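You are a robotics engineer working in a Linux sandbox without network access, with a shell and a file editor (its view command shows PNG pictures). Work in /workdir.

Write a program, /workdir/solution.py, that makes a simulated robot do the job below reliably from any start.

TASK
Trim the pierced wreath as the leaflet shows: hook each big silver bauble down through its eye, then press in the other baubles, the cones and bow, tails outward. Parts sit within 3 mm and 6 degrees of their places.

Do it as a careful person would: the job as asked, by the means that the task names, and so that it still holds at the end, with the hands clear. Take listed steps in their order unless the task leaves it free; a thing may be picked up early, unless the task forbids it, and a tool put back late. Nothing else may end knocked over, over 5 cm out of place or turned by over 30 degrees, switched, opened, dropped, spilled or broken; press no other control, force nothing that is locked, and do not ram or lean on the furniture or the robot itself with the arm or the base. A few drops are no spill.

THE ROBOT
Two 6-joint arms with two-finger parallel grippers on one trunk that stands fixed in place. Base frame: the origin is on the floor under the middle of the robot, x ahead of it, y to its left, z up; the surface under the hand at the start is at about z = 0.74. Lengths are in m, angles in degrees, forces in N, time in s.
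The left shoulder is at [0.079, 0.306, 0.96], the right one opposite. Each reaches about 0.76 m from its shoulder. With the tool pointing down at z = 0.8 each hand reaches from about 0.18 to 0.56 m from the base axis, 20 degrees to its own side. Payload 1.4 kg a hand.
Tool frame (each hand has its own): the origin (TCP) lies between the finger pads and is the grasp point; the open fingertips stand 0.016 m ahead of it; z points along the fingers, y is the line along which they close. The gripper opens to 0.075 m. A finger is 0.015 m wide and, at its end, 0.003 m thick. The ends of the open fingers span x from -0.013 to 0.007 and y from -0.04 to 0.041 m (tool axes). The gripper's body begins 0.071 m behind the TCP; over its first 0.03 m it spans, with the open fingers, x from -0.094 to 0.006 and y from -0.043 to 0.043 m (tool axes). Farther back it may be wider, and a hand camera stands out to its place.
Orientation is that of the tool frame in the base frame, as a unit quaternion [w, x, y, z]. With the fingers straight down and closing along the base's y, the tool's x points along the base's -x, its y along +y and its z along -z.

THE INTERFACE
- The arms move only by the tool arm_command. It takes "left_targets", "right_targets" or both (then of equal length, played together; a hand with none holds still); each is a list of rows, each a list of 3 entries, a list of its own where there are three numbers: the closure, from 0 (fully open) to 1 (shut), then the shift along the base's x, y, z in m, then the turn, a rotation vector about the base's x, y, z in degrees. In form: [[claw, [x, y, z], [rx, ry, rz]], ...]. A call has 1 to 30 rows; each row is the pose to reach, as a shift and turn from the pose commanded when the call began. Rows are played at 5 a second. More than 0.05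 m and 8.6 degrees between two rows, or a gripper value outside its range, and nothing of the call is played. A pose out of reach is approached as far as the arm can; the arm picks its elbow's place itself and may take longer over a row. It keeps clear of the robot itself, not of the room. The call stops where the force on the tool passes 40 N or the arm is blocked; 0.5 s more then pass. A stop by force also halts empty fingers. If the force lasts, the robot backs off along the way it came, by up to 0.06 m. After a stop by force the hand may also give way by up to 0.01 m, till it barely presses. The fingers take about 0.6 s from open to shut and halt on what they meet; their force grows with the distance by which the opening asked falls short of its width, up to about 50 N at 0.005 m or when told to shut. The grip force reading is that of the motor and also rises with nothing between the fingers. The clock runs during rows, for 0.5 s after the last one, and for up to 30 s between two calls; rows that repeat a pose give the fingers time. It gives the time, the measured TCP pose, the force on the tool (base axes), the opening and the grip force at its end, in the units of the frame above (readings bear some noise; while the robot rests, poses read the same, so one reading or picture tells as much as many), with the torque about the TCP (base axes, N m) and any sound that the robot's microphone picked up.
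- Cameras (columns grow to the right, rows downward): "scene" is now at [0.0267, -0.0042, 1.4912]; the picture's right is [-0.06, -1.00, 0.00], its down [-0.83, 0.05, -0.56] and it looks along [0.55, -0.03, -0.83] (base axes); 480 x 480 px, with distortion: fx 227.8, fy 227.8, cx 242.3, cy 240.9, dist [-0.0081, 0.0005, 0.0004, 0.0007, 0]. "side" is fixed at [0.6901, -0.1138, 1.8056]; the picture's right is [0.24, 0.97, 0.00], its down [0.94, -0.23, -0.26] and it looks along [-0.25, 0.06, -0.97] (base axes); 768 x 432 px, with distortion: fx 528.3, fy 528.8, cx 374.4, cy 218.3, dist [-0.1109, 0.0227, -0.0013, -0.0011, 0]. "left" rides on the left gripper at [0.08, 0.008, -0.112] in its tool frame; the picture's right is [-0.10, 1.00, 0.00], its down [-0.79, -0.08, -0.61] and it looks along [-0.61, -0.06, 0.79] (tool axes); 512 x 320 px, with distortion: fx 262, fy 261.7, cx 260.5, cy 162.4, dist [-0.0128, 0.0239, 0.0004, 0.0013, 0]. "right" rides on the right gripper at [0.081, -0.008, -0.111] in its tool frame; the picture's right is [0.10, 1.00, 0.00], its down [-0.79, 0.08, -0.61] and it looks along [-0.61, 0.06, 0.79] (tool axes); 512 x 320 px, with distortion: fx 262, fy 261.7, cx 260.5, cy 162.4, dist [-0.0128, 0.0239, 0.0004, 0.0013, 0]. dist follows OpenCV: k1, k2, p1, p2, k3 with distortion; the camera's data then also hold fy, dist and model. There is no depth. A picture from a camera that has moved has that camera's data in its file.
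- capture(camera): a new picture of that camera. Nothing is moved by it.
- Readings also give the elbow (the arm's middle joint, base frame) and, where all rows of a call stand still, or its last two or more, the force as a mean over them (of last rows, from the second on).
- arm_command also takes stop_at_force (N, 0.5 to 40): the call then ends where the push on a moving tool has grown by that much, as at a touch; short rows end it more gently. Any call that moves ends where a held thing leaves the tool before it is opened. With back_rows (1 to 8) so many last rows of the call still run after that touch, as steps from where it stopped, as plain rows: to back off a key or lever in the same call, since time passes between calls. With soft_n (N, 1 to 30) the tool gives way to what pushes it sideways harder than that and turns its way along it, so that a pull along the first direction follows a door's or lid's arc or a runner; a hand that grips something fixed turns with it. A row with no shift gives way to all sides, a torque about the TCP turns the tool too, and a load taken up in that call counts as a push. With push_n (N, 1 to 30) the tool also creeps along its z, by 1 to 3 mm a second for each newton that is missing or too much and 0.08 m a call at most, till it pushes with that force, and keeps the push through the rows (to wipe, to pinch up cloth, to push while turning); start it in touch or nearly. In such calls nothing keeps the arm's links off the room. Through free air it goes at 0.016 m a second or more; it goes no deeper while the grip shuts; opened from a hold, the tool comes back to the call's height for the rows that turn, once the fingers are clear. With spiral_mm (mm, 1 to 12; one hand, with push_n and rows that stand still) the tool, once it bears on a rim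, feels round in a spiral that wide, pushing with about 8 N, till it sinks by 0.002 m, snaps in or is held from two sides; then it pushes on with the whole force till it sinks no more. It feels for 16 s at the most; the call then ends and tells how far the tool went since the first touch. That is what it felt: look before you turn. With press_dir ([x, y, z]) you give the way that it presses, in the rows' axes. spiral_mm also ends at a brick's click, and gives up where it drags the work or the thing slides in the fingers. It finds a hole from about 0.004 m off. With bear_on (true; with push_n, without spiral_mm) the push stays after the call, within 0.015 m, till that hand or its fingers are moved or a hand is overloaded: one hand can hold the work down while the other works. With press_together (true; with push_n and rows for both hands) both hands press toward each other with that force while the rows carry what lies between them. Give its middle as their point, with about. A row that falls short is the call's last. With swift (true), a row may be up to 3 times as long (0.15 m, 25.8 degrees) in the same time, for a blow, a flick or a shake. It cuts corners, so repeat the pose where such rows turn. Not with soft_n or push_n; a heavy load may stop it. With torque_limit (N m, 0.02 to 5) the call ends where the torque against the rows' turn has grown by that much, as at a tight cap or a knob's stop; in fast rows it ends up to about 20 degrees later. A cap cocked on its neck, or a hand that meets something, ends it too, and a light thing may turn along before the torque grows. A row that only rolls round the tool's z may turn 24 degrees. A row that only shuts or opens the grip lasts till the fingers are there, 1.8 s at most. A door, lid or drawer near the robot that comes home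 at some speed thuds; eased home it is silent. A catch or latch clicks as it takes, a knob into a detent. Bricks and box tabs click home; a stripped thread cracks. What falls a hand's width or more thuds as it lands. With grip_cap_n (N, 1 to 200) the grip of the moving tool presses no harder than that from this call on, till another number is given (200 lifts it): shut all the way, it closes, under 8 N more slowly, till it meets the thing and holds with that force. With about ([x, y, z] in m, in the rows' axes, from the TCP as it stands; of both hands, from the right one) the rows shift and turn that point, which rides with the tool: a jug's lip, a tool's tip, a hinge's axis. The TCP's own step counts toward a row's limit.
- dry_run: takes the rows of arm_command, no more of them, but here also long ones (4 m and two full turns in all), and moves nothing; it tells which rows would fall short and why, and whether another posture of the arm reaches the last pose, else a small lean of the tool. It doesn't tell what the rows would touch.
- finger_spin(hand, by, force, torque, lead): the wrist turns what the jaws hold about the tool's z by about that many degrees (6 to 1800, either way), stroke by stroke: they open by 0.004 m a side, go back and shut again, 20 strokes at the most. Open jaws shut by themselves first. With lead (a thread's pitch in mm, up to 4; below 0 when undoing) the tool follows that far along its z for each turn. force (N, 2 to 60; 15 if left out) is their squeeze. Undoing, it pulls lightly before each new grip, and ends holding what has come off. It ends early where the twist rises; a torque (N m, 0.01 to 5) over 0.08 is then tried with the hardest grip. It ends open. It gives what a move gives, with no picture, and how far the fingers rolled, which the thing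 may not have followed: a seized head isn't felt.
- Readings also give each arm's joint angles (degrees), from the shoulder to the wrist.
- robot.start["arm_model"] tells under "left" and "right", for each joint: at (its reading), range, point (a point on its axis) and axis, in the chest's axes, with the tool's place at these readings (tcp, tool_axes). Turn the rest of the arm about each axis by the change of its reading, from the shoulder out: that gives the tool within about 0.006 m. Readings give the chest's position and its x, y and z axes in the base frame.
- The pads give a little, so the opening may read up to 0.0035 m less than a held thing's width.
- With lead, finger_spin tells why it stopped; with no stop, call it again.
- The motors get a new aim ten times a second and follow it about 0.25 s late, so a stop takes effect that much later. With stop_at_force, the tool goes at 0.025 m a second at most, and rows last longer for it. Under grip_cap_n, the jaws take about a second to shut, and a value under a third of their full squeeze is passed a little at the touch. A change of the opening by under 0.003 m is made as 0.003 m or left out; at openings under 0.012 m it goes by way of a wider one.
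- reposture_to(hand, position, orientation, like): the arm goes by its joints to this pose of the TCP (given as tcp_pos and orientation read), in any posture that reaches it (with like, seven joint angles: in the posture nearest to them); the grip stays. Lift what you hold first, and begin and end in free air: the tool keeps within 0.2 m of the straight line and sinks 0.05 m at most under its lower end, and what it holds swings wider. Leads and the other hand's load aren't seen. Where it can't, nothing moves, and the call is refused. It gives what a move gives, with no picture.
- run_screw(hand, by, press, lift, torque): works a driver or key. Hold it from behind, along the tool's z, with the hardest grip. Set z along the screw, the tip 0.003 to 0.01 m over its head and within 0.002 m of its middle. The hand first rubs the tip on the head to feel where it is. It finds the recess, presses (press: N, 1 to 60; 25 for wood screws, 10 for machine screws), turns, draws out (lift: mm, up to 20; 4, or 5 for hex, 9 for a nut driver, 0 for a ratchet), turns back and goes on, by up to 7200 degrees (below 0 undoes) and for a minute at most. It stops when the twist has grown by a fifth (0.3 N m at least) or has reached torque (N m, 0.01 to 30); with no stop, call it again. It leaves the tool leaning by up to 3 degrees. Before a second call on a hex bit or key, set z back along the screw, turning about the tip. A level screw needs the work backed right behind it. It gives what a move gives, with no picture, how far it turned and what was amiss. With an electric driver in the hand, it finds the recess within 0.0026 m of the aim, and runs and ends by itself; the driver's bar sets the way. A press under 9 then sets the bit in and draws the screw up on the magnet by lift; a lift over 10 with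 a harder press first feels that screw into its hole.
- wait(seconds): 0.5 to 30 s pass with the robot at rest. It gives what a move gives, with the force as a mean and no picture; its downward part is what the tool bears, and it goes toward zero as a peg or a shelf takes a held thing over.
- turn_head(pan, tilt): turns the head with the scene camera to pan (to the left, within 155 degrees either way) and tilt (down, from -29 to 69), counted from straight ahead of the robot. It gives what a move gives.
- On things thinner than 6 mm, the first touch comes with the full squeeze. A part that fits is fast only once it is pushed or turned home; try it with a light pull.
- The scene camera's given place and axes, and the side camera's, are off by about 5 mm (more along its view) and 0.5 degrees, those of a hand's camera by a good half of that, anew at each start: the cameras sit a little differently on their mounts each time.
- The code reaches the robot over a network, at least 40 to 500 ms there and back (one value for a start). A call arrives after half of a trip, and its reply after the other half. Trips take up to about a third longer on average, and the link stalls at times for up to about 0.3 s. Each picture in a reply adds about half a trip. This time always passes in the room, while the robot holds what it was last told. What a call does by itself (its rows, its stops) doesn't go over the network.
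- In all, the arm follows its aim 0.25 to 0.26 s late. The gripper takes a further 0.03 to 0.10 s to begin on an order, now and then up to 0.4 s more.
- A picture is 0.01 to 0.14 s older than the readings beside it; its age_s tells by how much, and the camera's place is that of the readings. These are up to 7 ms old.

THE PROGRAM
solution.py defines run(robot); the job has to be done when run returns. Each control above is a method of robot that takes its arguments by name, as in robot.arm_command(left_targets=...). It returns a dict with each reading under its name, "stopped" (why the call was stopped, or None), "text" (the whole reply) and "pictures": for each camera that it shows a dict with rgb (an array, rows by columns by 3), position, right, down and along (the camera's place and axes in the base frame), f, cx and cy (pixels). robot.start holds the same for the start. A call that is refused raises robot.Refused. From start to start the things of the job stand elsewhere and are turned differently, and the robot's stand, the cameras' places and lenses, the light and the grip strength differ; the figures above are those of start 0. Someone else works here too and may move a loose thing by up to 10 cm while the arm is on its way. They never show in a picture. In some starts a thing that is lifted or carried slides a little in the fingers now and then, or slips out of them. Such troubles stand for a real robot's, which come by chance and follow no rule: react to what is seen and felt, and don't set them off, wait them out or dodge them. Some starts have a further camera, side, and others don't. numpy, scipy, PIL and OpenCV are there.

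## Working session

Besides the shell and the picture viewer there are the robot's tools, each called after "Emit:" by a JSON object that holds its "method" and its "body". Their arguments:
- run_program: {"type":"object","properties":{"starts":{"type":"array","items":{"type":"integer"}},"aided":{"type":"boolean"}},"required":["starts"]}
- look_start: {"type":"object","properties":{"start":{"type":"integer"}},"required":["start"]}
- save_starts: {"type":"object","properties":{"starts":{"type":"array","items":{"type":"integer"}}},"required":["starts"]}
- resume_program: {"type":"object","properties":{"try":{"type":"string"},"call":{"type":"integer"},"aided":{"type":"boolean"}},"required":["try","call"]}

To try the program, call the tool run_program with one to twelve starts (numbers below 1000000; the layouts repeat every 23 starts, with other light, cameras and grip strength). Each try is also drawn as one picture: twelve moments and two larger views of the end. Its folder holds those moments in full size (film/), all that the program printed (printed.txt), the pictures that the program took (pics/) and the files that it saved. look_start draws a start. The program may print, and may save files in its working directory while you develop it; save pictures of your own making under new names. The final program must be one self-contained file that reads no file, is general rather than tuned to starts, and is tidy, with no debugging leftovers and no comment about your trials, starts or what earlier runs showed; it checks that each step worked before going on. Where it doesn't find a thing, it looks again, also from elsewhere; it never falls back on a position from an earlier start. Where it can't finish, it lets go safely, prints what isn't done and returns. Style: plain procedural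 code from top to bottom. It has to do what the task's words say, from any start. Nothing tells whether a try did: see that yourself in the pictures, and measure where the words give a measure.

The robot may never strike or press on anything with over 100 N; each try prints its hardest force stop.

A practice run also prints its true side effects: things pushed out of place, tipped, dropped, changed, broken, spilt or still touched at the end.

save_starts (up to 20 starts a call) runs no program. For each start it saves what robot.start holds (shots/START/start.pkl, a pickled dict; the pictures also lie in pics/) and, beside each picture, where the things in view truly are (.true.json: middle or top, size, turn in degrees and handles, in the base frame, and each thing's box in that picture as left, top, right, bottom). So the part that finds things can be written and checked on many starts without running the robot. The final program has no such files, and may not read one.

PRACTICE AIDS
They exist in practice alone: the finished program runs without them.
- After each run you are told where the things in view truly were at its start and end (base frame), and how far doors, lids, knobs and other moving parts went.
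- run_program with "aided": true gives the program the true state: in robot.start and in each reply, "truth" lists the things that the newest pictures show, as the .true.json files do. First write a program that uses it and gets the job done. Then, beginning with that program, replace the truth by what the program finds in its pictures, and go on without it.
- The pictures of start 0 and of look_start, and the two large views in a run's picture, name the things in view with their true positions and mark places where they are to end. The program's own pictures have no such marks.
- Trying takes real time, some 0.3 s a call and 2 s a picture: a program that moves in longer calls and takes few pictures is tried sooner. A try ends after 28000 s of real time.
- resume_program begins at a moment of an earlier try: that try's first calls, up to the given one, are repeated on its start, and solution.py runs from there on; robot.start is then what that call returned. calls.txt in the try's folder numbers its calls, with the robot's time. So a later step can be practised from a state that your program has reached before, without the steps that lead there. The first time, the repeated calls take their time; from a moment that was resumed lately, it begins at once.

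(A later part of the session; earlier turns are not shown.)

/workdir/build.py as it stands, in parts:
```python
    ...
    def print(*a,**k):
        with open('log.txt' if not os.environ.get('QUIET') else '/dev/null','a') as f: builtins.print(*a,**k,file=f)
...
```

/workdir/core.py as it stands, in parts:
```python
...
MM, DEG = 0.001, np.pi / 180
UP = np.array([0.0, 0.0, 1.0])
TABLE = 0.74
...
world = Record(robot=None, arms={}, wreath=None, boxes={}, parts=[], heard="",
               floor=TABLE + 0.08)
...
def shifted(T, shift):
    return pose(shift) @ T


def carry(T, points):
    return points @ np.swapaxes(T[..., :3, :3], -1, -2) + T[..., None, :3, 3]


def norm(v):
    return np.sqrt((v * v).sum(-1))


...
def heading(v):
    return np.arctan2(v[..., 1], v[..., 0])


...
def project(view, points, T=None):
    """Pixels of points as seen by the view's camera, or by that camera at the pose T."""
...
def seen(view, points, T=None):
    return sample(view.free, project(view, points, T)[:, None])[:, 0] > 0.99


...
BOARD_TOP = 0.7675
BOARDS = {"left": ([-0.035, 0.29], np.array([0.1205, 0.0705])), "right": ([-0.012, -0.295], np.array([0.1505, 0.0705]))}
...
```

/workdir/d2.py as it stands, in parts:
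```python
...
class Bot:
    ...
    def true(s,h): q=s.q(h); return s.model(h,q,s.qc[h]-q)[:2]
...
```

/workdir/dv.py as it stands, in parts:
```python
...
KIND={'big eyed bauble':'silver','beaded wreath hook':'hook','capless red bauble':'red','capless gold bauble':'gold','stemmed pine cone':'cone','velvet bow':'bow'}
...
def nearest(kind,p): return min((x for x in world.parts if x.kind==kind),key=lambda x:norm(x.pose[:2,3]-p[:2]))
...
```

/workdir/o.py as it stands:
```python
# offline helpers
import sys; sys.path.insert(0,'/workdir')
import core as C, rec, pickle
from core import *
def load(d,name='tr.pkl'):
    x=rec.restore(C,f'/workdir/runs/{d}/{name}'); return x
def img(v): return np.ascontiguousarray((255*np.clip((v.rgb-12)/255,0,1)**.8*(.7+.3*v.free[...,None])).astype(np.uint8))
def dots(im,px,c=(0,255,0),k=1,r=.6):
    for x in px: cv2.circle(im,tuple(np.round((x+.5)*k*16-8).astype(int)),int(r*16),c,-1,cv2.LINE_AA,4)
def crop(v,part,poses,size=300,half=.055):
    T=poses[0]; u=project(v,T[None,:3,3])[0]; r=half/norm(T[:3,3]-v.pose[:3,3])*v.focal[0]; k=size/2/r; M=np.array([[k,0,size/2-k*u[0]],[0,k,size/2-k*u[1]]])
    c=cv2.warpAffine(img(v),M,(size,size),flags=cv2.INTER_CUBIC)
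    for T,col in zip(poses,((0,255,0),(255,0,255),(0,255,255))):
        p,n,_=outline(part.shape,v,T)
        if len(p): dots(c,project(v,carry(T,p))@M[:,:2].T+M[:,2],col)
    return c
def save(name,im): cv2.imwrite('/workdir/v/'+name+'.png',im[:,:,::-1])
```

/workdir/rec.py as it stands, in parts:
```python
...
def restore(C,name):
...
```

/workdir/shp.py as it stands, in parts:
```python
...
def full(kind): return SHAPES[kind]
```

Emit:
{"method": "run_program", "body": {"starts": [10,13,14,15,16,17,18,19,20,21,22], "aided": true}}

```text
start 10: the program ran to its end; ended at 263 s after 131 calls; force stops 0; side effects: none; picture: runs/031_start10/film.png
truly, at the start (base frame, m): pierced wreath middle [0.417, -0.063, 0.756], turned -90.0 degrees; big eyed bauble middle [0.296, 0.26, 0.786], turned -149.0 degrees; big eyed bauble middle [0.371, 0.26, 0.786], turned -149.0 degrees; big eyed bauble middle [0.446, 0.26, 0.786], turned -149.0 degrees; beaded wreath hook middle [0.546, 0.141, 0.744], turned -157.0 degrees; capless red bauble middle [0.33, -0.448, 0.758], turned 75.0 degrees; capless gold bauble middle [0.275, -0.185, 0.758], turned -66.0 degrees; beaded wreath hook middle [0.248, 0.147, 0.744], turned 88.0 degrees; capless red bauble middle [0.342, -0.316, 0.782], turned -90.0 degrees; capless gold bauble middle [0.342, -0.388, 0.782], turned -90.0 degrees; beaded wreath hook middle [0.416, 0.325, 0.744], turned -105.0 degrees; capless red bauble middle [0.404, -0.316, 0.782], turned -90.0 degrees; capless gold bauble middle [0.61, -0.351, 0.758], turned 12.0 degrees; stemmed pine cone middle [0.521, -0.471, 0.753], turned -102.0 degrees; stemmed pine cone middle [0.432, -0.488, 0.753], turned 72.0 degrees; velvet bow middle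 [0.51, -0.352, 0.77], turned -90.0 degrees
truly, at the end (base frame, m): pierced wreath middle [0.417, -0.063, 0.756], turned -90.0 degrees; big eyed bauble middle [0.296, 0.26, 0.786], turned -149.0 degrees; big eyed bauble middle [0.371, 0.26, 0.786], turned -149.0 degrees; big eyed bauble middle [0.446, 0.26, 0.786], turned -149.0 degrees; beaded wreath hook middle [0.546, 0.141, 0.744], turned -157.0 degrees; capless red bauble middle [0.33, -0.448, 0.758], turned 75.0 degrees; capless gold bauble middle [0.275, -0.185, 0.758], turned -66.0 degrees; beaded wreath hook middle [0.248, 0.147, 0.744], turned 88.0 degrees; capless red bauble middle [0.342, -0.316, 0.782], turned -90.0 degrees; capless gold bauble middle [0.342, -0.388, 0.782], turned -90.0 degrees; beaded wreath hook middle [0.416, 0.325, 0.744], turned -105.0 degrees; capless red bauble middle [0.404, -0.316, 0.782], turned -90.0 degrees; capless gold bauble middle [0.61, -0.351, 0.758], turned 12.0 degrees; stemmed pine cone middle [0.521, -0.471, 0.753], turned -102.0 degrees; stemmed pine cone middle [0.432, -0.488, 0.753], turned 72.0 degrees; velvet bow middle [0.51, -0.352, 0.77], turned -90.0 degrees
parts 15 seen 15 [('MISSED', 'hook', [0.248, 0.147, 0.744])]
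calls 131 262.8 15

start 13: the program ran to its end; ended at 368 s after 165 calls; force stops 0; side effects: none; picture: runs/031_start13/film.png
truly, at the start (base frame, m): pierced wreath middle [0.367, -0.063, 0.756], turned -90.0 degrees; big eyed bauble middle [0.246, 0.26, 0.786], turned -149.0 degrees; big eyed bauble middle [0.321, 0.26, 0.786], turned -149.0 degrees; big eyed bauble middle [0.396, 0.26, 0.786], turned -149.0 degrees; beaded wreath hook middle [0.307, 0.127, 0.744], turned -107.0 degrees; capless red bauble middle [0.195, -0.204, 0.758], turned 20.0 degrees; capless gold bauble middle [0.492, -0.46, 0.758], turned -122.0 degrees; beaded wreath hook middle [0.177, -0.077, 0.744], turned -1.0 degrees; capless red bauble middle [0.374, -0.464, 0.758], turned 2.0 degrees; capless gold bauble middle [0.275, -0.513, 0.758], turned -152.0 degrees; beaded wreath hook middle [0.563, 0.237, 0.744], turned 61.0 degrees; capless red bauble middle [0.354, -0.316, 0.782], turned -90.0 degrees; capless gold bauble middle [0.433, -0.466, 0.758], turned -83.0 degrees; stemmed pine cone middle [0.183, -0.397, 0.753], turned 156.0 degrees; stemmed pine cone middle [0.429, -0.262, 0.753], turned -82.0 degrees; velvet bow middle [0.554, -0.323, 0.754], turned -141.0 degrees
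truly, at the end (base frame, m): pierced wreath middle [0.367, -0.063, 0.756], turned -90.0 degrees; big eyed bauble middle [0.246, 0.26, 0.786], turned -149.0 degrees; big eyed bauble middle [0.321, 0.26, 0.786], turned -149.0 degrees; big eyed bauble middle [0.396, 0.26, 0.786], turned -149.0 degrees; beaded wreath hook middle [0.307, 0.127, 0.744], turned -107.0 degrees; capless red bauble middle [0.195, -0.204, 0.758], turned 20.0 degrees; capless gold bauble middle [0.492, -0.46, 0.758], turned -122.0 degrees; beaded wreath hook middle [0.177, -0.077, 0.744], turned -1.0 degrees; capless red bauble middle [0.374, -0.464, 0.758], turned 2.0 degrees; capless gold bauble middle [0.275, -0.513, 0.758], turned -152.0 degrees; beaded wreath hook middle [0.563, 0.237, 0.744], turned 61.0 degrees; capless red bauble middle [0.354, -0.316, 0.782], turned -90.0 degrees; capless gold bauble middle [0.433, -0.466, 0.758], turned -83.0 degrees; stemmed pine cone middle [0.183, -0.397, 0.753], turned 156.0 degrees; stemmed pine cone middle [0.429, -0.262, 0.753], turned -82.0 degrees; velvet bow middle [0.554, -0.323, 0.754], turned -141.0 degrees
parts 15 seen 15 []
calls 165 367.8 15

start 14: the program ran to its end; ended at 316 s after 135 calls; force stops 0; side effects: none; picture: runs/031_start14/film.png
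truly, at the start (base frame, m): pierced wreath middle [0.508, 0.155, 0.756], turned -90.0 degrees; big eyed bauble middle [0.408, 0.487, 0.786], turned -153.0 degrees; big eyed bauble middle [0.482, 0.482, 0.786], turned -153.0 degrees; big eyed bauble middle [0.557, 0.476, 0.786], turned -153.0 degrees; beaded wreath hook middle [0.581, 0.344, 0.744], turned -15.0 degrees; capless red bauble middle [0.514, -0.059, 0.758], turned 5.0 degrees; capless gold bauble middle [0.38, -0.189, 0.782], turned -90.0 degrees; beaded wreath hook middle [0.65, 0.389, 0.744], turned 159.0 degrees; capless red bauble middle [0.477, -0.292, 0.758], turned -105.0 degrees; capless gold bauble middle [0.442, -0.189, 0.782], turned -90.0 degrees; beaded wreath hook middle [0.325, 0.382, 0.744], turned 138.0 degrees; capless red bauble middle [0.4, -0.278, 0.758], turned -102.0 degrees; capless gold bauble middle [0.604, -0.284, 0.758], turned -43.0 degrees; stemmed pine cone middle [0.325, -0.189, 0.753], turned 137.0 degrees; stemmed pine cone middle [0.415, -0.051, 0.753], turned -113.0 degrees; velvet bow middle [0.61, -0.153, 0.77], turned -90.0 degrees
truly, at the end (base frame, m): pierced wreath middle [0.508, 0.155, 0.756], turned -90.0 degrees; big eyed bauble middle [0.408, 0.487, 0.786], turned -153.0 degrees; big eyed bauble middle [0.482, 0.482, 0.786], turned -153.0 degrees; big eyed bauble middle [0.557, 0.476, 0.786], turned -153.0 degrees; beaded wreath hook middle [0.581, 0.344, 0.744], turned -15.0 degrees; capless red bauble middle [0.514, -0.059, 0.758], turned 5.0 degrees; capless gold bauble middle [0.38, -0.189, 0.782], turned -90.0 degrees; beaded wreath hook middle [0.65, 0.389, 0.744], turned 159.0 degrees; capless red bauble middle [0.477, -0.292, 0.758],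 turned -105.0 degrees; capless gold bauble middle [0.442, -0.189, 0.782], turned -90.0 degrees; beaded wreath hook middle [0.325, 0.382, 0.744], turned 138.0 degrees; capless red bauble middle [0.4, -0.278, 0.758], turned -102.0 degrees; capless gold bauble middle [0.604, -0.284, 0.758], turned -43.0 degrees; stemmed pine cone middle [0.325, -0.189, 0.753], turned 137.0 degrees; stemmed pine cone middle [0.415, -0.051, 0.753], turned -113.0 degrees; velvet bow middle [0.61, -0.153, 0.77], turned -90.0 degrees
parts 15 seen 15 []
calls 135 315.5 15

start 15: the program ran to its end; ended at 381 s after 142 calls; force stops 0; side effects: none; picture: runs/031_start15/film.png
truly, at the start (base frame, m): pierced wreath middle [0.417, 0.087, 0.756], turned -90.0 degrees; big eyed bauble middle [0.293, 0.437, 0.786], turned -151.0 degrees; big eyed bauble middle [0.368, 0.435, 0.786], turned -151.0 degrees; big eyed bauble middle [0.443, 0.432, 0.786], turned -151.0 degrees; beaded wreath hook middle [0.469, 0.284, 0.744], turned 179.0 degrees; capless red bauble middle [0.256, -0.016, 0.758], turned -48.0 degrees; capless gold bauble middle [0.237, -0.304, 0.758], turned -65.0 degrees; beaded wreath hook middle [0.548, 0.355, 0.744], turned 73.0 degrees; capless red bauble middle [0.342, -0.166, 0.782], turned -90.0 degrees; capless gold bauble middle [0.451, -0.329, 0.758], turned -77.0 degrees; beaded wreath hook middle [0.317, 0.272, 0.744], turned -100.0 degrees; capless red bauble middle [0.494, -0.374, 0.758], turned 112.0 degrees; capless gold bauble middle [0.597, -0.057, 0.758], turned -158.0 degrees; stemmed pine cone middle [0.365, -0.355, 0.753], turned 26.0 degrees; stemmed pine cone middle [0.326, -0.295, 0.753], turned -95.0 degrees; velvet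 bow middle [0.51, -0.203, 0.77], turned -90.0 degrees
truly, at the end (base frame, m): pierced wreath middle [0.417, 0.087, 0.756], turned -90.0 degrees; big eyed bauble middle [0.293, 0.437, 0.786], turned -151.0 degrees; big eyed bauble middle [0.368, 0.435, 0.786], turned -151.0 degrees; big eyed bauble middle [0.443, 0.432, 0.786], turned -151.0 degrees; beaded wreath hook middle [0.469, 0.284, 0.744], turned 179.0 degrees; capless red bauble middle [0.256, -0.016, 0.758], turned -48.0 degrees; capless gold bauble middle [0.237, -0.304, 0.758], turned -65.0 degrees; beaded wreath hook middle [0.548, 0.355, 0.744], turned 73.0 degrees; capless red bauble middle [0.342, -0.166, 0.782], turned -90.0 degrees; capless gold bauble middle [0.451, -0.329, 0.758], turned -77.0 degrees; beaded wreath hook middle [0.317, 0.272, 0.744], turned -100.0 degrees; capless red bauble middle [0.494, -0.374, 0.758], turned 112.0 degrees; capless gold bauble middle [0.597, -0.057, 0.758], turned -158.0 degrees; stemmed pine cone middle [0.365, -0.355, 0.753], turned 26.0 degrees; stemmed pine cone middle [0.326, -0.295, 0.753], turned -95.0 degrees; velvet bow middle [0.51, -0.203, 0.77], turned -90.0 degrees
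parts 15 seen 15 []
calls 142 380.7 15

start 16: the program ran to its end; ended at 315 s after 153 calls; force stops 0; side effects: none; picture: runs/031_start16/film.png
truly, at the start (base frame, m): pierced wreath middle [0.373, -0.015, 0.756], turned -3.0 degrees; big eyed bauble middle [0.301, 0.325, 0.786], turned -149.0 degrees; big eyed bauble middle [0.376, 0.325, 0.786], turned -149.0 degrees; big eyed bauble middle [0.451, 0.325, 0.786], turned -149.0 degrees; beaded wreath hook middle [0.215, 0.288, 0.744], turned 72.0 degrees; capless red bauble middle [0.28, -0.266, 0.782], turned -90.0 degrees; capless gold bauble middle [0.28, -0.338, 0.782], turned -90.0 degrees; beaded wreath hook middle [0.578, 0.282, 0.744], turned -16.0 degrees; capless red bauble middle [0.603, -0.356, 0.758], turned 31.0 degrees; capless gold bauble middle [0.312, -0.205, 0.758], turned 129.0 degrees; beaded wreath hook middle [0.503, 0.191, 0.744], turned -111.0 degrees; capless red bauble middle [0.386, -0.412, 0.758], turned 63.0 degrees; capless gold bauble middle [0.489, -0.395, 0.758], turned 146.0 degrees; stemmed pine cone middle [0.292, -0.392, 0.753], turned 81.0 degrees; stemmed pine cone middle [0.275, -0.435, 0.753], turned -101.0 degrees; velvet bow middle [0.51, -0.302, 0.77], turned -90.0 degrees
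truly, at the end (base frame, m): pierced wreath middle [0.373, -0.015, 0.756], turned -3.0 degrees; big eyed bauble middle [0.301, 0.325, 0.786], turned -149.0 degrees; big eyed bauble middle [0.376, 0.325, 0.786], turned -149.0 degrees; big eyed bauble middle [0.451, 0.325, 0.786], turned -149.0 degrees; beaded wreath hook middle [0.215, 0.288, 0.744], turned 72.0 degrees; capless red bauble middle [0.28, -0.266, 0.782], turned -90.0 degrees; capless gold bauble middle [0.28, -0.338, 0.782], turned -90.0 degrees; beaded wreath hook middle [0.578, 0.282, 0.744], turned -16.0 degrees; capless red bauble middle [0.603, -0.356, 0.758], turned 31.0 degrees; capless gold bauble middle [0.312, -0.205, 0.758], turned 129.0 degrees; beaded wreath hook middle [0.503, 0.191, 0.744], turned -111.0 degrees; capless red bauble middle [0.386, -0.412, 0.758], turned 63.0 degrees; capless gold bauble middle [0.489, -0.395, 0.758], turned 146.0 degrees; stemmed pine cone middle [0.292, -0.392, 0.753], turned 81.0 degrees; stemmed pine cone middle [0.275, -0.435, 0.753], turned -101.0 degrees; velvet bow middle [0.51, -0.302, 0.77], turned -90.0 degrees
parts 15 seen 15 []
calls 153 314.8 15

start 17: the program ran to its end; ended at 261 s after 117 calls; force stops 0; side effects: none; picture: runs/031_start17/film.png
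truly, at the start (base frame, m): pierced wreath middle [0.411, 0.006, 0.756], turned -88.0 degrees; big eyed bauble middle [0.296, 0.31, 0.786], turned -149.0 degrees; big eyed bauble middle [0.371, 0.31, 0.786], turned -149.0 degrees; big eyed bauble middle [0.446, 0.31, 0.786], turned -149.0 degrees; beaded wreath hook middle [0.555, 0.201, 0.744], turned -94.0 degrees; capless red bauble middle [0.283, -0.253, 0.782], turned -88.0 degrees; capless gold bauble middle [0.343, -0.435, 0.758], turned 100.0 degrees; beaded wreath hook middle [0.328, 0.389, 0.744], turned -12.0 degrees; capless red bauble middle [0.501, -0.376, 0.759], turned 146.0 degrees; capless gold bauble middle [0.348, -0.323, 0.782], turned -88.0 degrees; beaded wreath hook middle [0.228, 0.335, 0.744], turned -56.0 degrees; capless red bauble middle [0.393, -0.18, 0.758], turned 88.0 degrees; capless gold bauble middle [0.397, -0.401, 0.758], turned 136.0 degrees; stemmed pine cone middle [0.227, -0.258, 0.753], turned 8.0 degrees; stemmed pine cone middle [0.466, -0.318, 0.778], turned -88.0 degrees; velvet bow middle [0.655, -0.294, 0.754], turned 148.0 degrees
truly, at the end (base frame, m): pierced wreath middle [0.411, 0.006, 0.756], turned -88.0 degrees; big eyed bauble middle [0.296, 0.31, 0.786], turned -149.0 degrees; big eyed bauble middle [0.371, 0.31, 0.786], turned -149.0 degrees; big eyed bauble middle [0.446, 0.31, 0.786], turned -149.0 degrees; beaded wreath hook middle [0.555, 0.201, 0.744], turned -94.0 degrees; capless red bauble middle [0.283, -0.253, 0.782], turned -88.0 degrees; capless gold bauble middle [0.343, -0.435, 0.758], turned 100.0 degrees; beaded wreath hook middle [0.328, 0.389, 0.744], turned -12.0 degrees; capless red bauble middle [0.501, -0.376, 0.759], turned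 146.0 degrees; capless gold bauble middle [0.348, -0.323, 0.782], turned -88.0 degrees; beaded wreath hook middle [0.228, 0.335, 0.744], turned -56.0 degrees; capless red bauble middle [0.393, -0.18, 0.758], turned 88.0 degrees; capless gold bauble middle [0.397, -0.401, 0.758], turned 136.0 degrees; stemmed pine cone middle [0.227, -0.258, 0.753], turned 8.0 degrees; stemmed pine cone middle [0.466, -0.318, 0.778], turned -88.0 degrees; velvet bow middle [0.655, -0.294, 0.754], turned 148.0 degrees
parts 15 seen 15 []
calls 117 260.7 15

start 18: the program ran to its end; ended at 384 s after 160 calls; force stops 0; side effects: none; picture: runs/031_start18/film.png
truly, at the start (base frame, m): pierced wreath middle [0.42, 0.087, 0.756], turned -89.0 degrees; big eyed bauble middle [0.33, 0.439, 0.786], turned -149.0 degrees; big eyed bauble middle [0.405, 0.438, 0.786], turned -149.0 degrees; big eyed bauble middle [0.48, 0.438, 0.786], turned -149.0 degrees; beaded wreath hook middle [0.251, 0.332, 0.744], turned -85.0 degrees; capless red bauble middle [0.253, -0.146, 0.782], turned -88.0 degrees; capless gold bauble middle [0.256, -0.218, 0.782], turned -88.0 degrees; beaded wreath hook middle [0.494, 0.282, 0.744], turned -67.0 degrees; capless red bauble middle [0.315, -0.144, 0.782], turned -88.0 degrees; capless gold bauble middle [0.297, -0.364, 0.758], turned 64.0 degrees; beaded wreath hook middle [0.6, 0.347, 0.744], turned -31.0 degrees; capless red bauble middle [0.497, -0.336, 0.758], turned -86.0 degrees; capless gold bauble middle [0.576, -0.275, 0.758], turned 168.0 degrees; stemmed pine cone middle [0.616, -0.178, 0.753], turned -94.0 degrees; stemmed pine cone middle [0.426, -0.342, 0.753], turned -137.0 degrees; velvet bow middle [0.484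, -0.174, 0.77], turned -88.0 degrees
truly, at the end (base frame, m): pierced wreath middle [0.42, 0.087, 0.756], turned -89.0 degrees; big eyed bauble middle [0.33, 0.439, 0.786], turned -149.0 degrees; big eyed bauble middle [0.405, 0.438, 0.786], turned -149.0 degrees; big eyed bauble middle [0.48, 0.438, 0.786], turned -149.0 degrees; beaded wreath hook middle [0.251, 0.332, 0.744], turned -85.0 degrees; capless red bauble middle [0.253, -0.146, 0.782], turned -88.0 degrees; capless gold bauble middle [0.256, -0.218, 0.782], turned -88.0 degrees; beaded wreath hook middle [0.494, 0.282, 0.744], turned -67.0 degrees; capless red bauble middle [0.315, -0.144, 0.782], turned -88.0 degrees; capless gold bauble middle [0.297, -0.364, 0.758], turned 64.0 degrees; beaded wreath hook middle [0.6, 0.347, 0.744], turned -31.0 degrees; capless red bauble middle [0.497, -0.336, 0.758], turned -86.0 degrees; capless gold bauble middle [0.576, -0.275, 0.758], turned 168.0 degrees; stemmed pine cone middle [0.616, -0.178, 0.753], turned -94.0 degrees; stemmed pine cone middle [0.426, -0.342, 0.753], turned -137.0 degrees; velvet bow middle [0.484, -0.174, 0.77], turned -88.0 degrees
parts 15 seen 15 []
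calls 160 383.7 15

start 19: the program ran to its end; ended at 349 s after 163 calls; force stops 0; side effects: none; picture: runs/031_start19/film.png
truly, at the start (base frame, m): pierced wreath middle [0.517, 0.087, 0.756], turned -90.0 degrees; big eyed bauble middle [0.396, 0.41, 0.786], turned -149.0 degrees; big eyed bauble middle [0.471, 0.41, 0.786], turned -149.0 degrees; big eyed bauble middle [0.546, 0.41, 0.786], turned -149.0 degrees; beaded wreath hook middle [0.329, 0.429, 0.744], turned -20.0 degrees; capless red bauble middle [0.394, -0.135, 0.782], turned -90.0 degrees; capless gold bauble middle [0.394, -0.207, 0.782], turned -90.0 degrees; beaded wreath hook middle [0.383, 0.289, 0.744], turned 77.0 degrees; capless red bauble middle [0.456, -0.135, 0.782], turned -90.0 degrees; capless gold bauble middle [0.44, -0.383, 0.758], turned 45.0 degrees; beaded wreath hook middle [0.625, 0.302, 0.744], turned -161.0 degrees; capless red bauble middle [0.572, -0.327, 0.758], turned 18.0 degrees; capless gold bauble middle [0.387, -0.267, 0.758], turned -175.0 degrees; stemmed pine cone middle [0.734, -0.299, 0.753], turned -1.0 degrees; stemmed pine cone middle [0.574, -0.208, 0.778], turned -90.0 degrees; velvet bow middle [0.708, -0.206, 0.758], turned -172.0 degrees
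truly, at the end (base frame, m): pierced wreath middle [0.517, 0.087, 0.756], turned -90.0 degrees; big eyed bauble middle [0.396, 0.41, 0.786], turned -149.0 degrees; big eyed bauble middle [0.471, 0.41, 0.786], turned -149.0 degrees; big eyed bauble middle [0.546, 0.41, 0.786], turned -149.0 degrees; beaded wreath hook middle [0.329, 0.429, 0.744], turned -20.0 degrees; capless red bauble middle [0.394, -0.135, 0.782], turned -90.0 degrees; capless gold bauble middle [0.394, -0.207, 0.782], turned -90.0 degrees; beaded wreath hook middle [0.383, 0.289, 0.744], turned 77.0 degrees; capless red bauble middle [0.456, -0.135, 0.782], turned -90.0 degrees; capless gold bauble middle [0.44, -0.383, 0.758], turned 45.0 degrees; beaded wreath hook middle [0.625, 0.302, 0.744], turned -161.0 degrees; capless red bauble middle [0.572, -0.327, 0.758], turned 18.0 degrees; capless gold bauble middle [0.387, -0.267, 0.758], turned -175.0 degrees; stemmed pine cone middle [0.734, -0.299, 0.753], turned -1.0 degrees; stemmed pine cone middle [0.574, -0.208, 0.778], turned -90.0 degrees; velvet bow middle [0.708, -0.206, 0.758], turned -172.0 degrees
parts 15 seen 15 []
calls 163 349.0 15

start 20: the program ran to its end; ended at 315 s after 126 calls; force stops 0; side effects: none; picture: runs/031_start20/film.png
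truly, at the start (base frame, m): pierced wreath middle [0.417, 0.087, 0.756], turned -90.0 degrees; big eyed bauble middle [0.336, 0.412, 0.786], turned -143.0 degrees; big eyed bauble middle [0.411, 0.42, 0.786], turned -143.0 degrees; big eyed bauble middle [0.485, 0.428, 0.786], turned -143.0 degrees; beaded wreath hook middle [0.256, 0.331, 0.744], turned 16.0 degrees; capless red bauble middle [0.28, -0.166, 0.782], turned -90.0 degrees; capless gold bauble middle [0.381, -0.309, 0.758], turned -50.0 degrees; beaded wreath hook middle [0.268, 0.285, 0.744], turned 81.0 degrees; capless red bauble middle [0.342, -0.166, 0.782], turned -90.0 degrees; capless gold bauble middle [0.342, -0.238, 0.782], turned -90.0 degrees; beaded wreath hook middle [0.504, 0.328, 0.764], turned 35.0 degrees; capless red bauble middle [0.492, -0.084, 0.766], turned 85.0 degrees; capless gold bauble middle [0.262, -0.299, 0.758], turned 57.0 degrees; stemmed pine cone middle [0.387, -0.111, 0.753], turned 70.0 degrees; stemmed pine cone middle [0.494, -0.343, 0.753], turned -109.0 degrees; velvet bow middle [0.599, -0.191, 0.754], turned 21.0 degrees
truly, at the end (base frame, m): pierced wreath middle [0.417, 0.087, 0.756], turned -90.0 degrees; big eyed bauble middle [0.336, 0.412, 0.786], turned -143.0 degrees; big eyed bauble middle [0.411, 0.42, 0.786], turned -143.0 degrees; big eyed bauble middle [0.485, 0.428, 0.786], turned -143.0 degrees; beaded wreath hook middle [0.256, 0.331, 0.744], turned 16.0 degrees; capless red bauble middle [0.28, -0.166, 0.782], turned -90.0 degrees; capless gold bauble middle [0.381, -0.309, 0.758], turned -50.0 degrees; beaded wreath hook middle [0.268, 0.285, 0.744], turned 81.0 degrees; capless red bauble middle [0.342, -0.166, 0.782], turned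 -90.0 degrees; capless gold bauble middle [0.342, -0.238, 0.782], turned -90.0 degrees; capless red bauble middle [0.492, -0.084, 0.766], turned 85.0 degrees; capless gold bauble middle [0.262, -0.299, 0.758], turned 57.0 degrees; stemmed pine cone middle [0.387, -0.111, 0.753], turned 70.0 degrees; stemmed pine cone middle [0.494, -0.343, 0.753], turned -109.0 degrees; velvet bow middle [0.599, -0.191, 0.754], turned 21.0 degrees; short fir bough middle [0.355, -0.554, 0.757], turned 0.0 degrees
parts 15 seen 15 []
calls 126 314.6 15

start 21: the program ran to its end; ended at 308 s after 143 calls; force stops 0; side effects: none; picture: runs/031_start21/film.png
truly, at the start (base frame, m): pierced wreath middle [0.517, -0.063, 0.756], turned -90.0 degrees; big eyed bauble middle [0.396, 0.26, 0.786], turned -149.0 degrees; big eyed bauble middle [0.471, 0.26, 0.786], turned -149.0 degrees; big eyed bauble middle [0.546, 0.26, 0.786], turned -149.0 degrees; beaded wreath hook middle [0.422, 0.143, 0.744], turned 88.0 degrees; capless red bauble middle [0.472, -0.479, 0.758], turned 160.0 degrees; capless gold bauble middle [0.454, -0.4, 0.782], turned 141.0 degrees; beaded wreath hook middle [0.634, 0.23, 0.744], turned 136.0 degrees; capless red bauble middle [0.455, -0.328, 0.782], turned -91.0 degrees; capless gold bauble middle [0.393, -0.327, 0.782], turned -84.0 degrees; beaded wreath hook middle [0.34, 0.162, 0.744], turned 34.0 degrees; capless red bauble middle [0.701, -0.332, 0.758], turned -56.0 degrees; capless gold bauble middle [0.574, -0.476, 0.758], turned -96.0 degrees; stemmed pine cone middle [0.384, -0.502, 0.753], turned 75.0 degrees; stemmed pine cone middle [0.534, -0.257, 0.753], turned 65.0 degrees; velvet bow middle [0.701, -0.435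, 0.754], turned -94.0 degrees
truly, at the end (base frame, m): pierced wreath middle [0.517, -0.063, 0.756], turned -90.0 degrees; big eyed bauble middle [0.396, 0.26, 0.786], turned -149.0 degrees; big eyed bauble middle [0.471, 0.26, 0.786], turned -149.0 degrees; big eyed bauble middle [0.546, 0.26, 0.786], turned -149.0 degrees; beaded wreath hook middle [0.422, 0.143, 0.744], turned 88.0 degrees; capless red bauble middle [0.472, -0.479, 0.758], turned 160.0 degrees; capless gold bauble middle [0.454, -0.4, 0.782], turned 141.0 degrees; beaded wreath hook middle [0.634, 0.23, 0.744], turned 136.0 degrees; capless red bauble middle [0.455, -0.328, 0.782], turned -91.0 degrees; capless gold bauble middle [0.393, -0.327, 0.782], turned -84.0 degrees; beaded wreath hook middle [0.34, 0.162, 0.744], turned 34.0 degrees; capless red bauble middle [0.701, -0.332, 0.758], turned -56.0 degrees; capless gold bauble middle [0.574, -0.476, 0.758], turned -96.0 degrees; stemmed pine cone middle [0.384, -0.502, 0.753], turned 75.0 degrees; stemmed pine cone middle [0.534, -0.257, 0.753], turned 65.0 degrees; velvet bow middle [0.701, -0.435, 0.754], turned -94.0 degrees
parts 15 seen 15 []
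calls 143 308.4 15

start 22: the program ran to its end; ended at 334 s after 146 calls; force stops 0; side effects: none; picture: runs/031_start22/film.png
truly, at the start (base frame, m): pierced wreath middle [0.456, 0.05, 0.756], turned 96.0 degrees; big eyed bauble middle [0.346, 0.36, 0.786], turned -149.0 degrees; big eyed bauble middle [0.421, 0.36, 0.786], turned -149.0 degrees; big eyed bauble middle [0.496, 0.36, 0.786], turned -149.0 degrees; beaded wreath hook middle [0.616, 0.3, 0.744], turned 40.0 degrees; capless red bauble middle [0.283, -0.34, 0.758], turned -66.0 degrees; capless gold bauble middle [0.675, -0.231, 0.758], turned -9.0 degrees; beaded wreath hook middle [0.486, 0.234, 0.744], turned 94.0 degrees; capless red bauble middle [0.392, -0.216, 0.782], turned -90.0 degrees; capless gold bauble middle [0.494, -0.388, 0.758], turned -155.0 degrees; beaded wreath hook middle [0.483, 0.435, 0.744], turned 175.0 degrees; capless red bauble middle [0.454, -0.216, 0.782], turned -90.0 degrees; capless gold bauble middle [0.358, -0.355, 0.758], turned 124.0 degrees; stemmed pine cone middle [0.431, -0.362, 0.753], turned -133.0 degrees; stemmed pine cone middle [0.325, -0.162, 0.753], turned 81.0 degrees; velvet bow middle [0.56, -0.252, 0.77], turned -90.0 degrees
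truly, at the end (base frame, m): pierced wreath middle [0.456, 0.05, 0.756], turned 96.0 degrees; big eyed bauble middle [0.346, 0.36, 0.786], turned -149.0 degrees; big eyed bauble middle [0.421, 0.36, 0.786], turned -149.0 degrees; big eyed bauble middle [0.496, 0.36, 0.786], turned -149.0 degrees; beaded wreath hook middle [0.616, 0.3, 0.744], turned 40.0 degrees; capless red bauble middle [0.283, -0.34, 0.758], turned -66.0 degrees; capless gold bauble middle [0.675, -0.231, 0.758], turned -9.0 degrees; beaded wreath hook middle [0.486, 0.234, 0.744], turned 94.0 degrees; capless red bauble middle [0.392, -0.216, 0.782], turned -90.0 degrees; capless gold bauble middle [0.494, -0.388, 0.758], turned -155.0 degrees; beaded wreath hook middle [0.483, 0.435, 0.744], turned 175.0 degrees; capless red bauble middle [0.454, -0.216, 0.782], turned -90.0 degrees; capless gold bauble middle [0.358, -0.355, 0.758], turned 124.0 degrees; stemmed pine cone middle [0.431, -0.362, 0.753], turned -133.0 degrees; stemmed pine cone middle [0.325, -0.162, 0.753], turned 81.0 degrees; velvet bow middle [0.56, -0.252, 0.77], turned -90.0 degrees
parts 15 seen 15 []
calls 146 334.2 15
```

```bash
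cd /workdir && cat > lay.py <<'E'
from dv import *
import glob,json
def ckdir(s): return [d for d in glob.glob(f'/workdir/runs/03[01]_start{s}')][0]
def load(s): world.verbose=0; return rec.restore(C,ckdir(s)+'/ck.pkl')
def truths(s):
    T={}
    for f in glob.glob(f'/workdir/shots/{s}/pics/*.true.json'):
        d=json.load(open(f))
        for t in (d if isinstance(d,list) else d['things']): T[(t['name'],tuple(t['centre']))]=t
    return [t for t in T.values() if t['name'] in KIND]
def wrap(a): return (a+180)%360-180
E
cat > t15.py <<'E'
from lay import *
for s in range(23):
    load(s); out=[]
    for t in truths(s):
        k=KIND[t['name']]; p=nearest(k,np.array(t['centre'])); T=p.pose
        if k=='hook': out.append('%s/%d: %.0f %.0f y%.1f d%.0f'%(k,t['tilt'],wrap(heading(T[:3,2])/DEG-t['yaw']),wrap(heading(T[:3,0])/DEG-t['yaw']),T[2,1],norm(T[:3,3]-t['centre'])*1e3))
        if k=='bow': out.append('%s/%d: z%.0f x%.0f'%(k,t['tilt'],wrap(heading(T[:3,2])/DEG-t['yaw']),wrap(heading(T[:3,0])/DEG-t['yaw'])))
        if k in('red','gold','cone') and t['tilt'] not in (0,58,90): out.append('%s/%d'%(k,t['tilt']))
    print(s,' | '.join(out))
E
python3 t15.py
```

```text
0 hook/90: -90 180 y-1.0 d16 | hook/90: -71 -164 y-0.9 d11 | hook/90: -91 -175 y-0.9 d14 | bow/0: z-63 x-90
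1 hook/90: -90 -180 y-1.0 d16 | red/68 | hook/90: 179 -119 y0.4 d16 | red/122 | hook/90: -92 177 y-1.0 d16 | cone/6 | bow/0: z65 x-90
2 hook/90: -89 -179 y-1.0 d15 | hook/90: -90 -180 y-1.0 d18 | gold/57 | hook/90: -89 -179 y-1.0 d16 | bow/26: z-87 x-91
3 hook/90: -91 180 y-1.0 d15 | hook/90: -89 -179 y-1.0 d14 | gold/57 | hook/90: -90 180 y-1.0 d17 | red/57 | gold/115 | bow/26: z-90 x-90
4 hook/90: -177 -151 y0.2 d12 | hook/90: -87 -177 y-1.0 d11 | hook/90: -157 124 y-0.7 d15 | bow/26: z-87 x-89
5 hook/90: -87 -177 y-1.0 d15 | red/98 | hook/90: -46 -178 y-0.4 d17 | hook/90: 117 -122 y0.0 d15 | bow/0: z146 x-90
6 hook/90: -129 31 y0.2 d13 | hook/90: -90 180 y-1.0 d17 | hook/90: 164 -36 y0.2 d144 | cone/84 | bow/26: z-89 x-89
7 hook/90: -92 179 y-1.0 d18 | hook/90: -92 -176 y-0.9 d18 | red/128 | hook/90: -90 180 y-1.0 d16 | gold/57 | bow/0: z170 x-90
8 hook/90: 108 -147 y0.7 d12 | gold/79 | hook/90: -107 -47 y0.4 d18 | hook/90: -90 -179 y-1.0 d15 | bow/0: z135 x-91
9 hook/90: -91 178 y-1.0 d19 | hook/90: 90 -180 y1.0 d18 | hook/90: 173 81 y-0.9 d19 | bow/0: z175 x-90
10 hook/90: 166 131 y-0.2 d12 | hook/90: -67 -37 y0.2 d52 | hook/90: -116 155 y-0.7 d13 | bow/0: z129 x-90
11 hook/90: -91 179 y-1.0 d13 | hook/90: 91 -180 y1.0 d17 | hook/90: -90 -180 y-1.0 d13 | bow/0: z82 x-91
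12 hook/90: -93 177 y-1.0 d17 | gold/60 | hook/90: -108 156 y-0.8 d14 | hook/90: -89 -179 y-1.0 d10 | bow/0: z82 x-90
13 hook/90: -90 -180 y-1.0 d16 | hook/90: -107 163 y-1.0 d17 | hook/90: -90 180 y-1.0 d14 | bow/26: z-92 x-90
14 hook/90: -80 -170 y-0.9 d11 | hook/90: -106 164 y-0.9 d20 | hook/90: -90 -180 y-1.0 d17 | bow/0: z138 x-90
15 hook/90: -90 -180 y-1.0 d20 | hook/90: -112 -14 y0.8 d18 | gold/57 | hook/90: -90 180 y-1.0 d15 | bow/0: z166 x-90
16 hook/90: -88 -178 y-1.0 d13 | hook/90: -91 179 y-1.0 d16 | hook/90: -85 -175 y-1.0 d18 | gold/61 | bow/0: z130 x-90
17 hook/90: -90 -180 y-1.0 d16 | hook/90: -89 -179 y-1.0 d12 | red/72 | hook/90: -90 180 y-1.0 d14 | bow/26: z-92 x-89
18 hook/90: -90 180 y-1.0 d14 | hook/90: -92 178 y-1.0 d19 | hook/90: -89 -177 y-0.9 d20 | bow/0: z175 x-91
19 hook/90: -90 180 y-1.0 d13 | hook/90: -93 177 y-1.0 d16 | gold/57 | hook/90: -90 180 y-1.0 d16 | bow/39: z179 x-91
20 hook/90: -91 179 y-1.0 d12 | hook/90: -90 -180 y-1.0 d17 | hook/29: -69 173 y-0.4 d18 | red/167 | bow/26: z-90 x-90
21 hook/90: -90 180 y-1.0 d13 | hook/90: -91 180 y-1.0 d15 | hook/90: -90 -180 y-1.0 d12 | bow/26: z-88 x-90
22 hook/90: -90 180 y-1.0 d13 | hook/90: 90 180 y1.0 d16 | hook/90: -91 179 y-1.0 d18 | bow/0: z-4 x-89
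```

```bash
cd /workdir && cat > t16.py <<'E'
from lay import *
from o import img,dots,save
ims=[]
for s in (10,5,19):
    S=load(s)
    for name in('left','right'):
        T,h=world.boxes[name]; top=shifted(T,.03*UP); hh=BOARDS[name][1]
        V=[v for v in S if v.arm and v.arm.name==name]; V.sort(key=lambda v:-seen(v,carry(top,np.array([[x,y,0] for x in(-1,0,1) for y in(-1,0,1)])*np.r_[hh,0])).sum())
        v=V[0]; im=cv2.resize(img(v),None,fx=1.5,fy=1.5,interpolation=cv2.INTER_CUBIC)
        e=np.vstack([np.linspace(a,b,30) for a,b in (((-1,-1),(-1,1)),((-1,1),(1,1)),((1,1),(1,-1)),((1,-1),(-1,-1)))])*hh
        for z in (0,TABLE-BOARD_TOP): dots(im,project(v,carry(top,np.c_[e,np.full(len(e),z)])),k=1.5,c=(0,255,0) if z==0 else (255,0,255))
        ims.append(im)
save('a',np.vstack([np.hstack(ims[i:i+2]) for i in (0,2,4)]))
E
python3 t16.py
```

```text
(no output)
```

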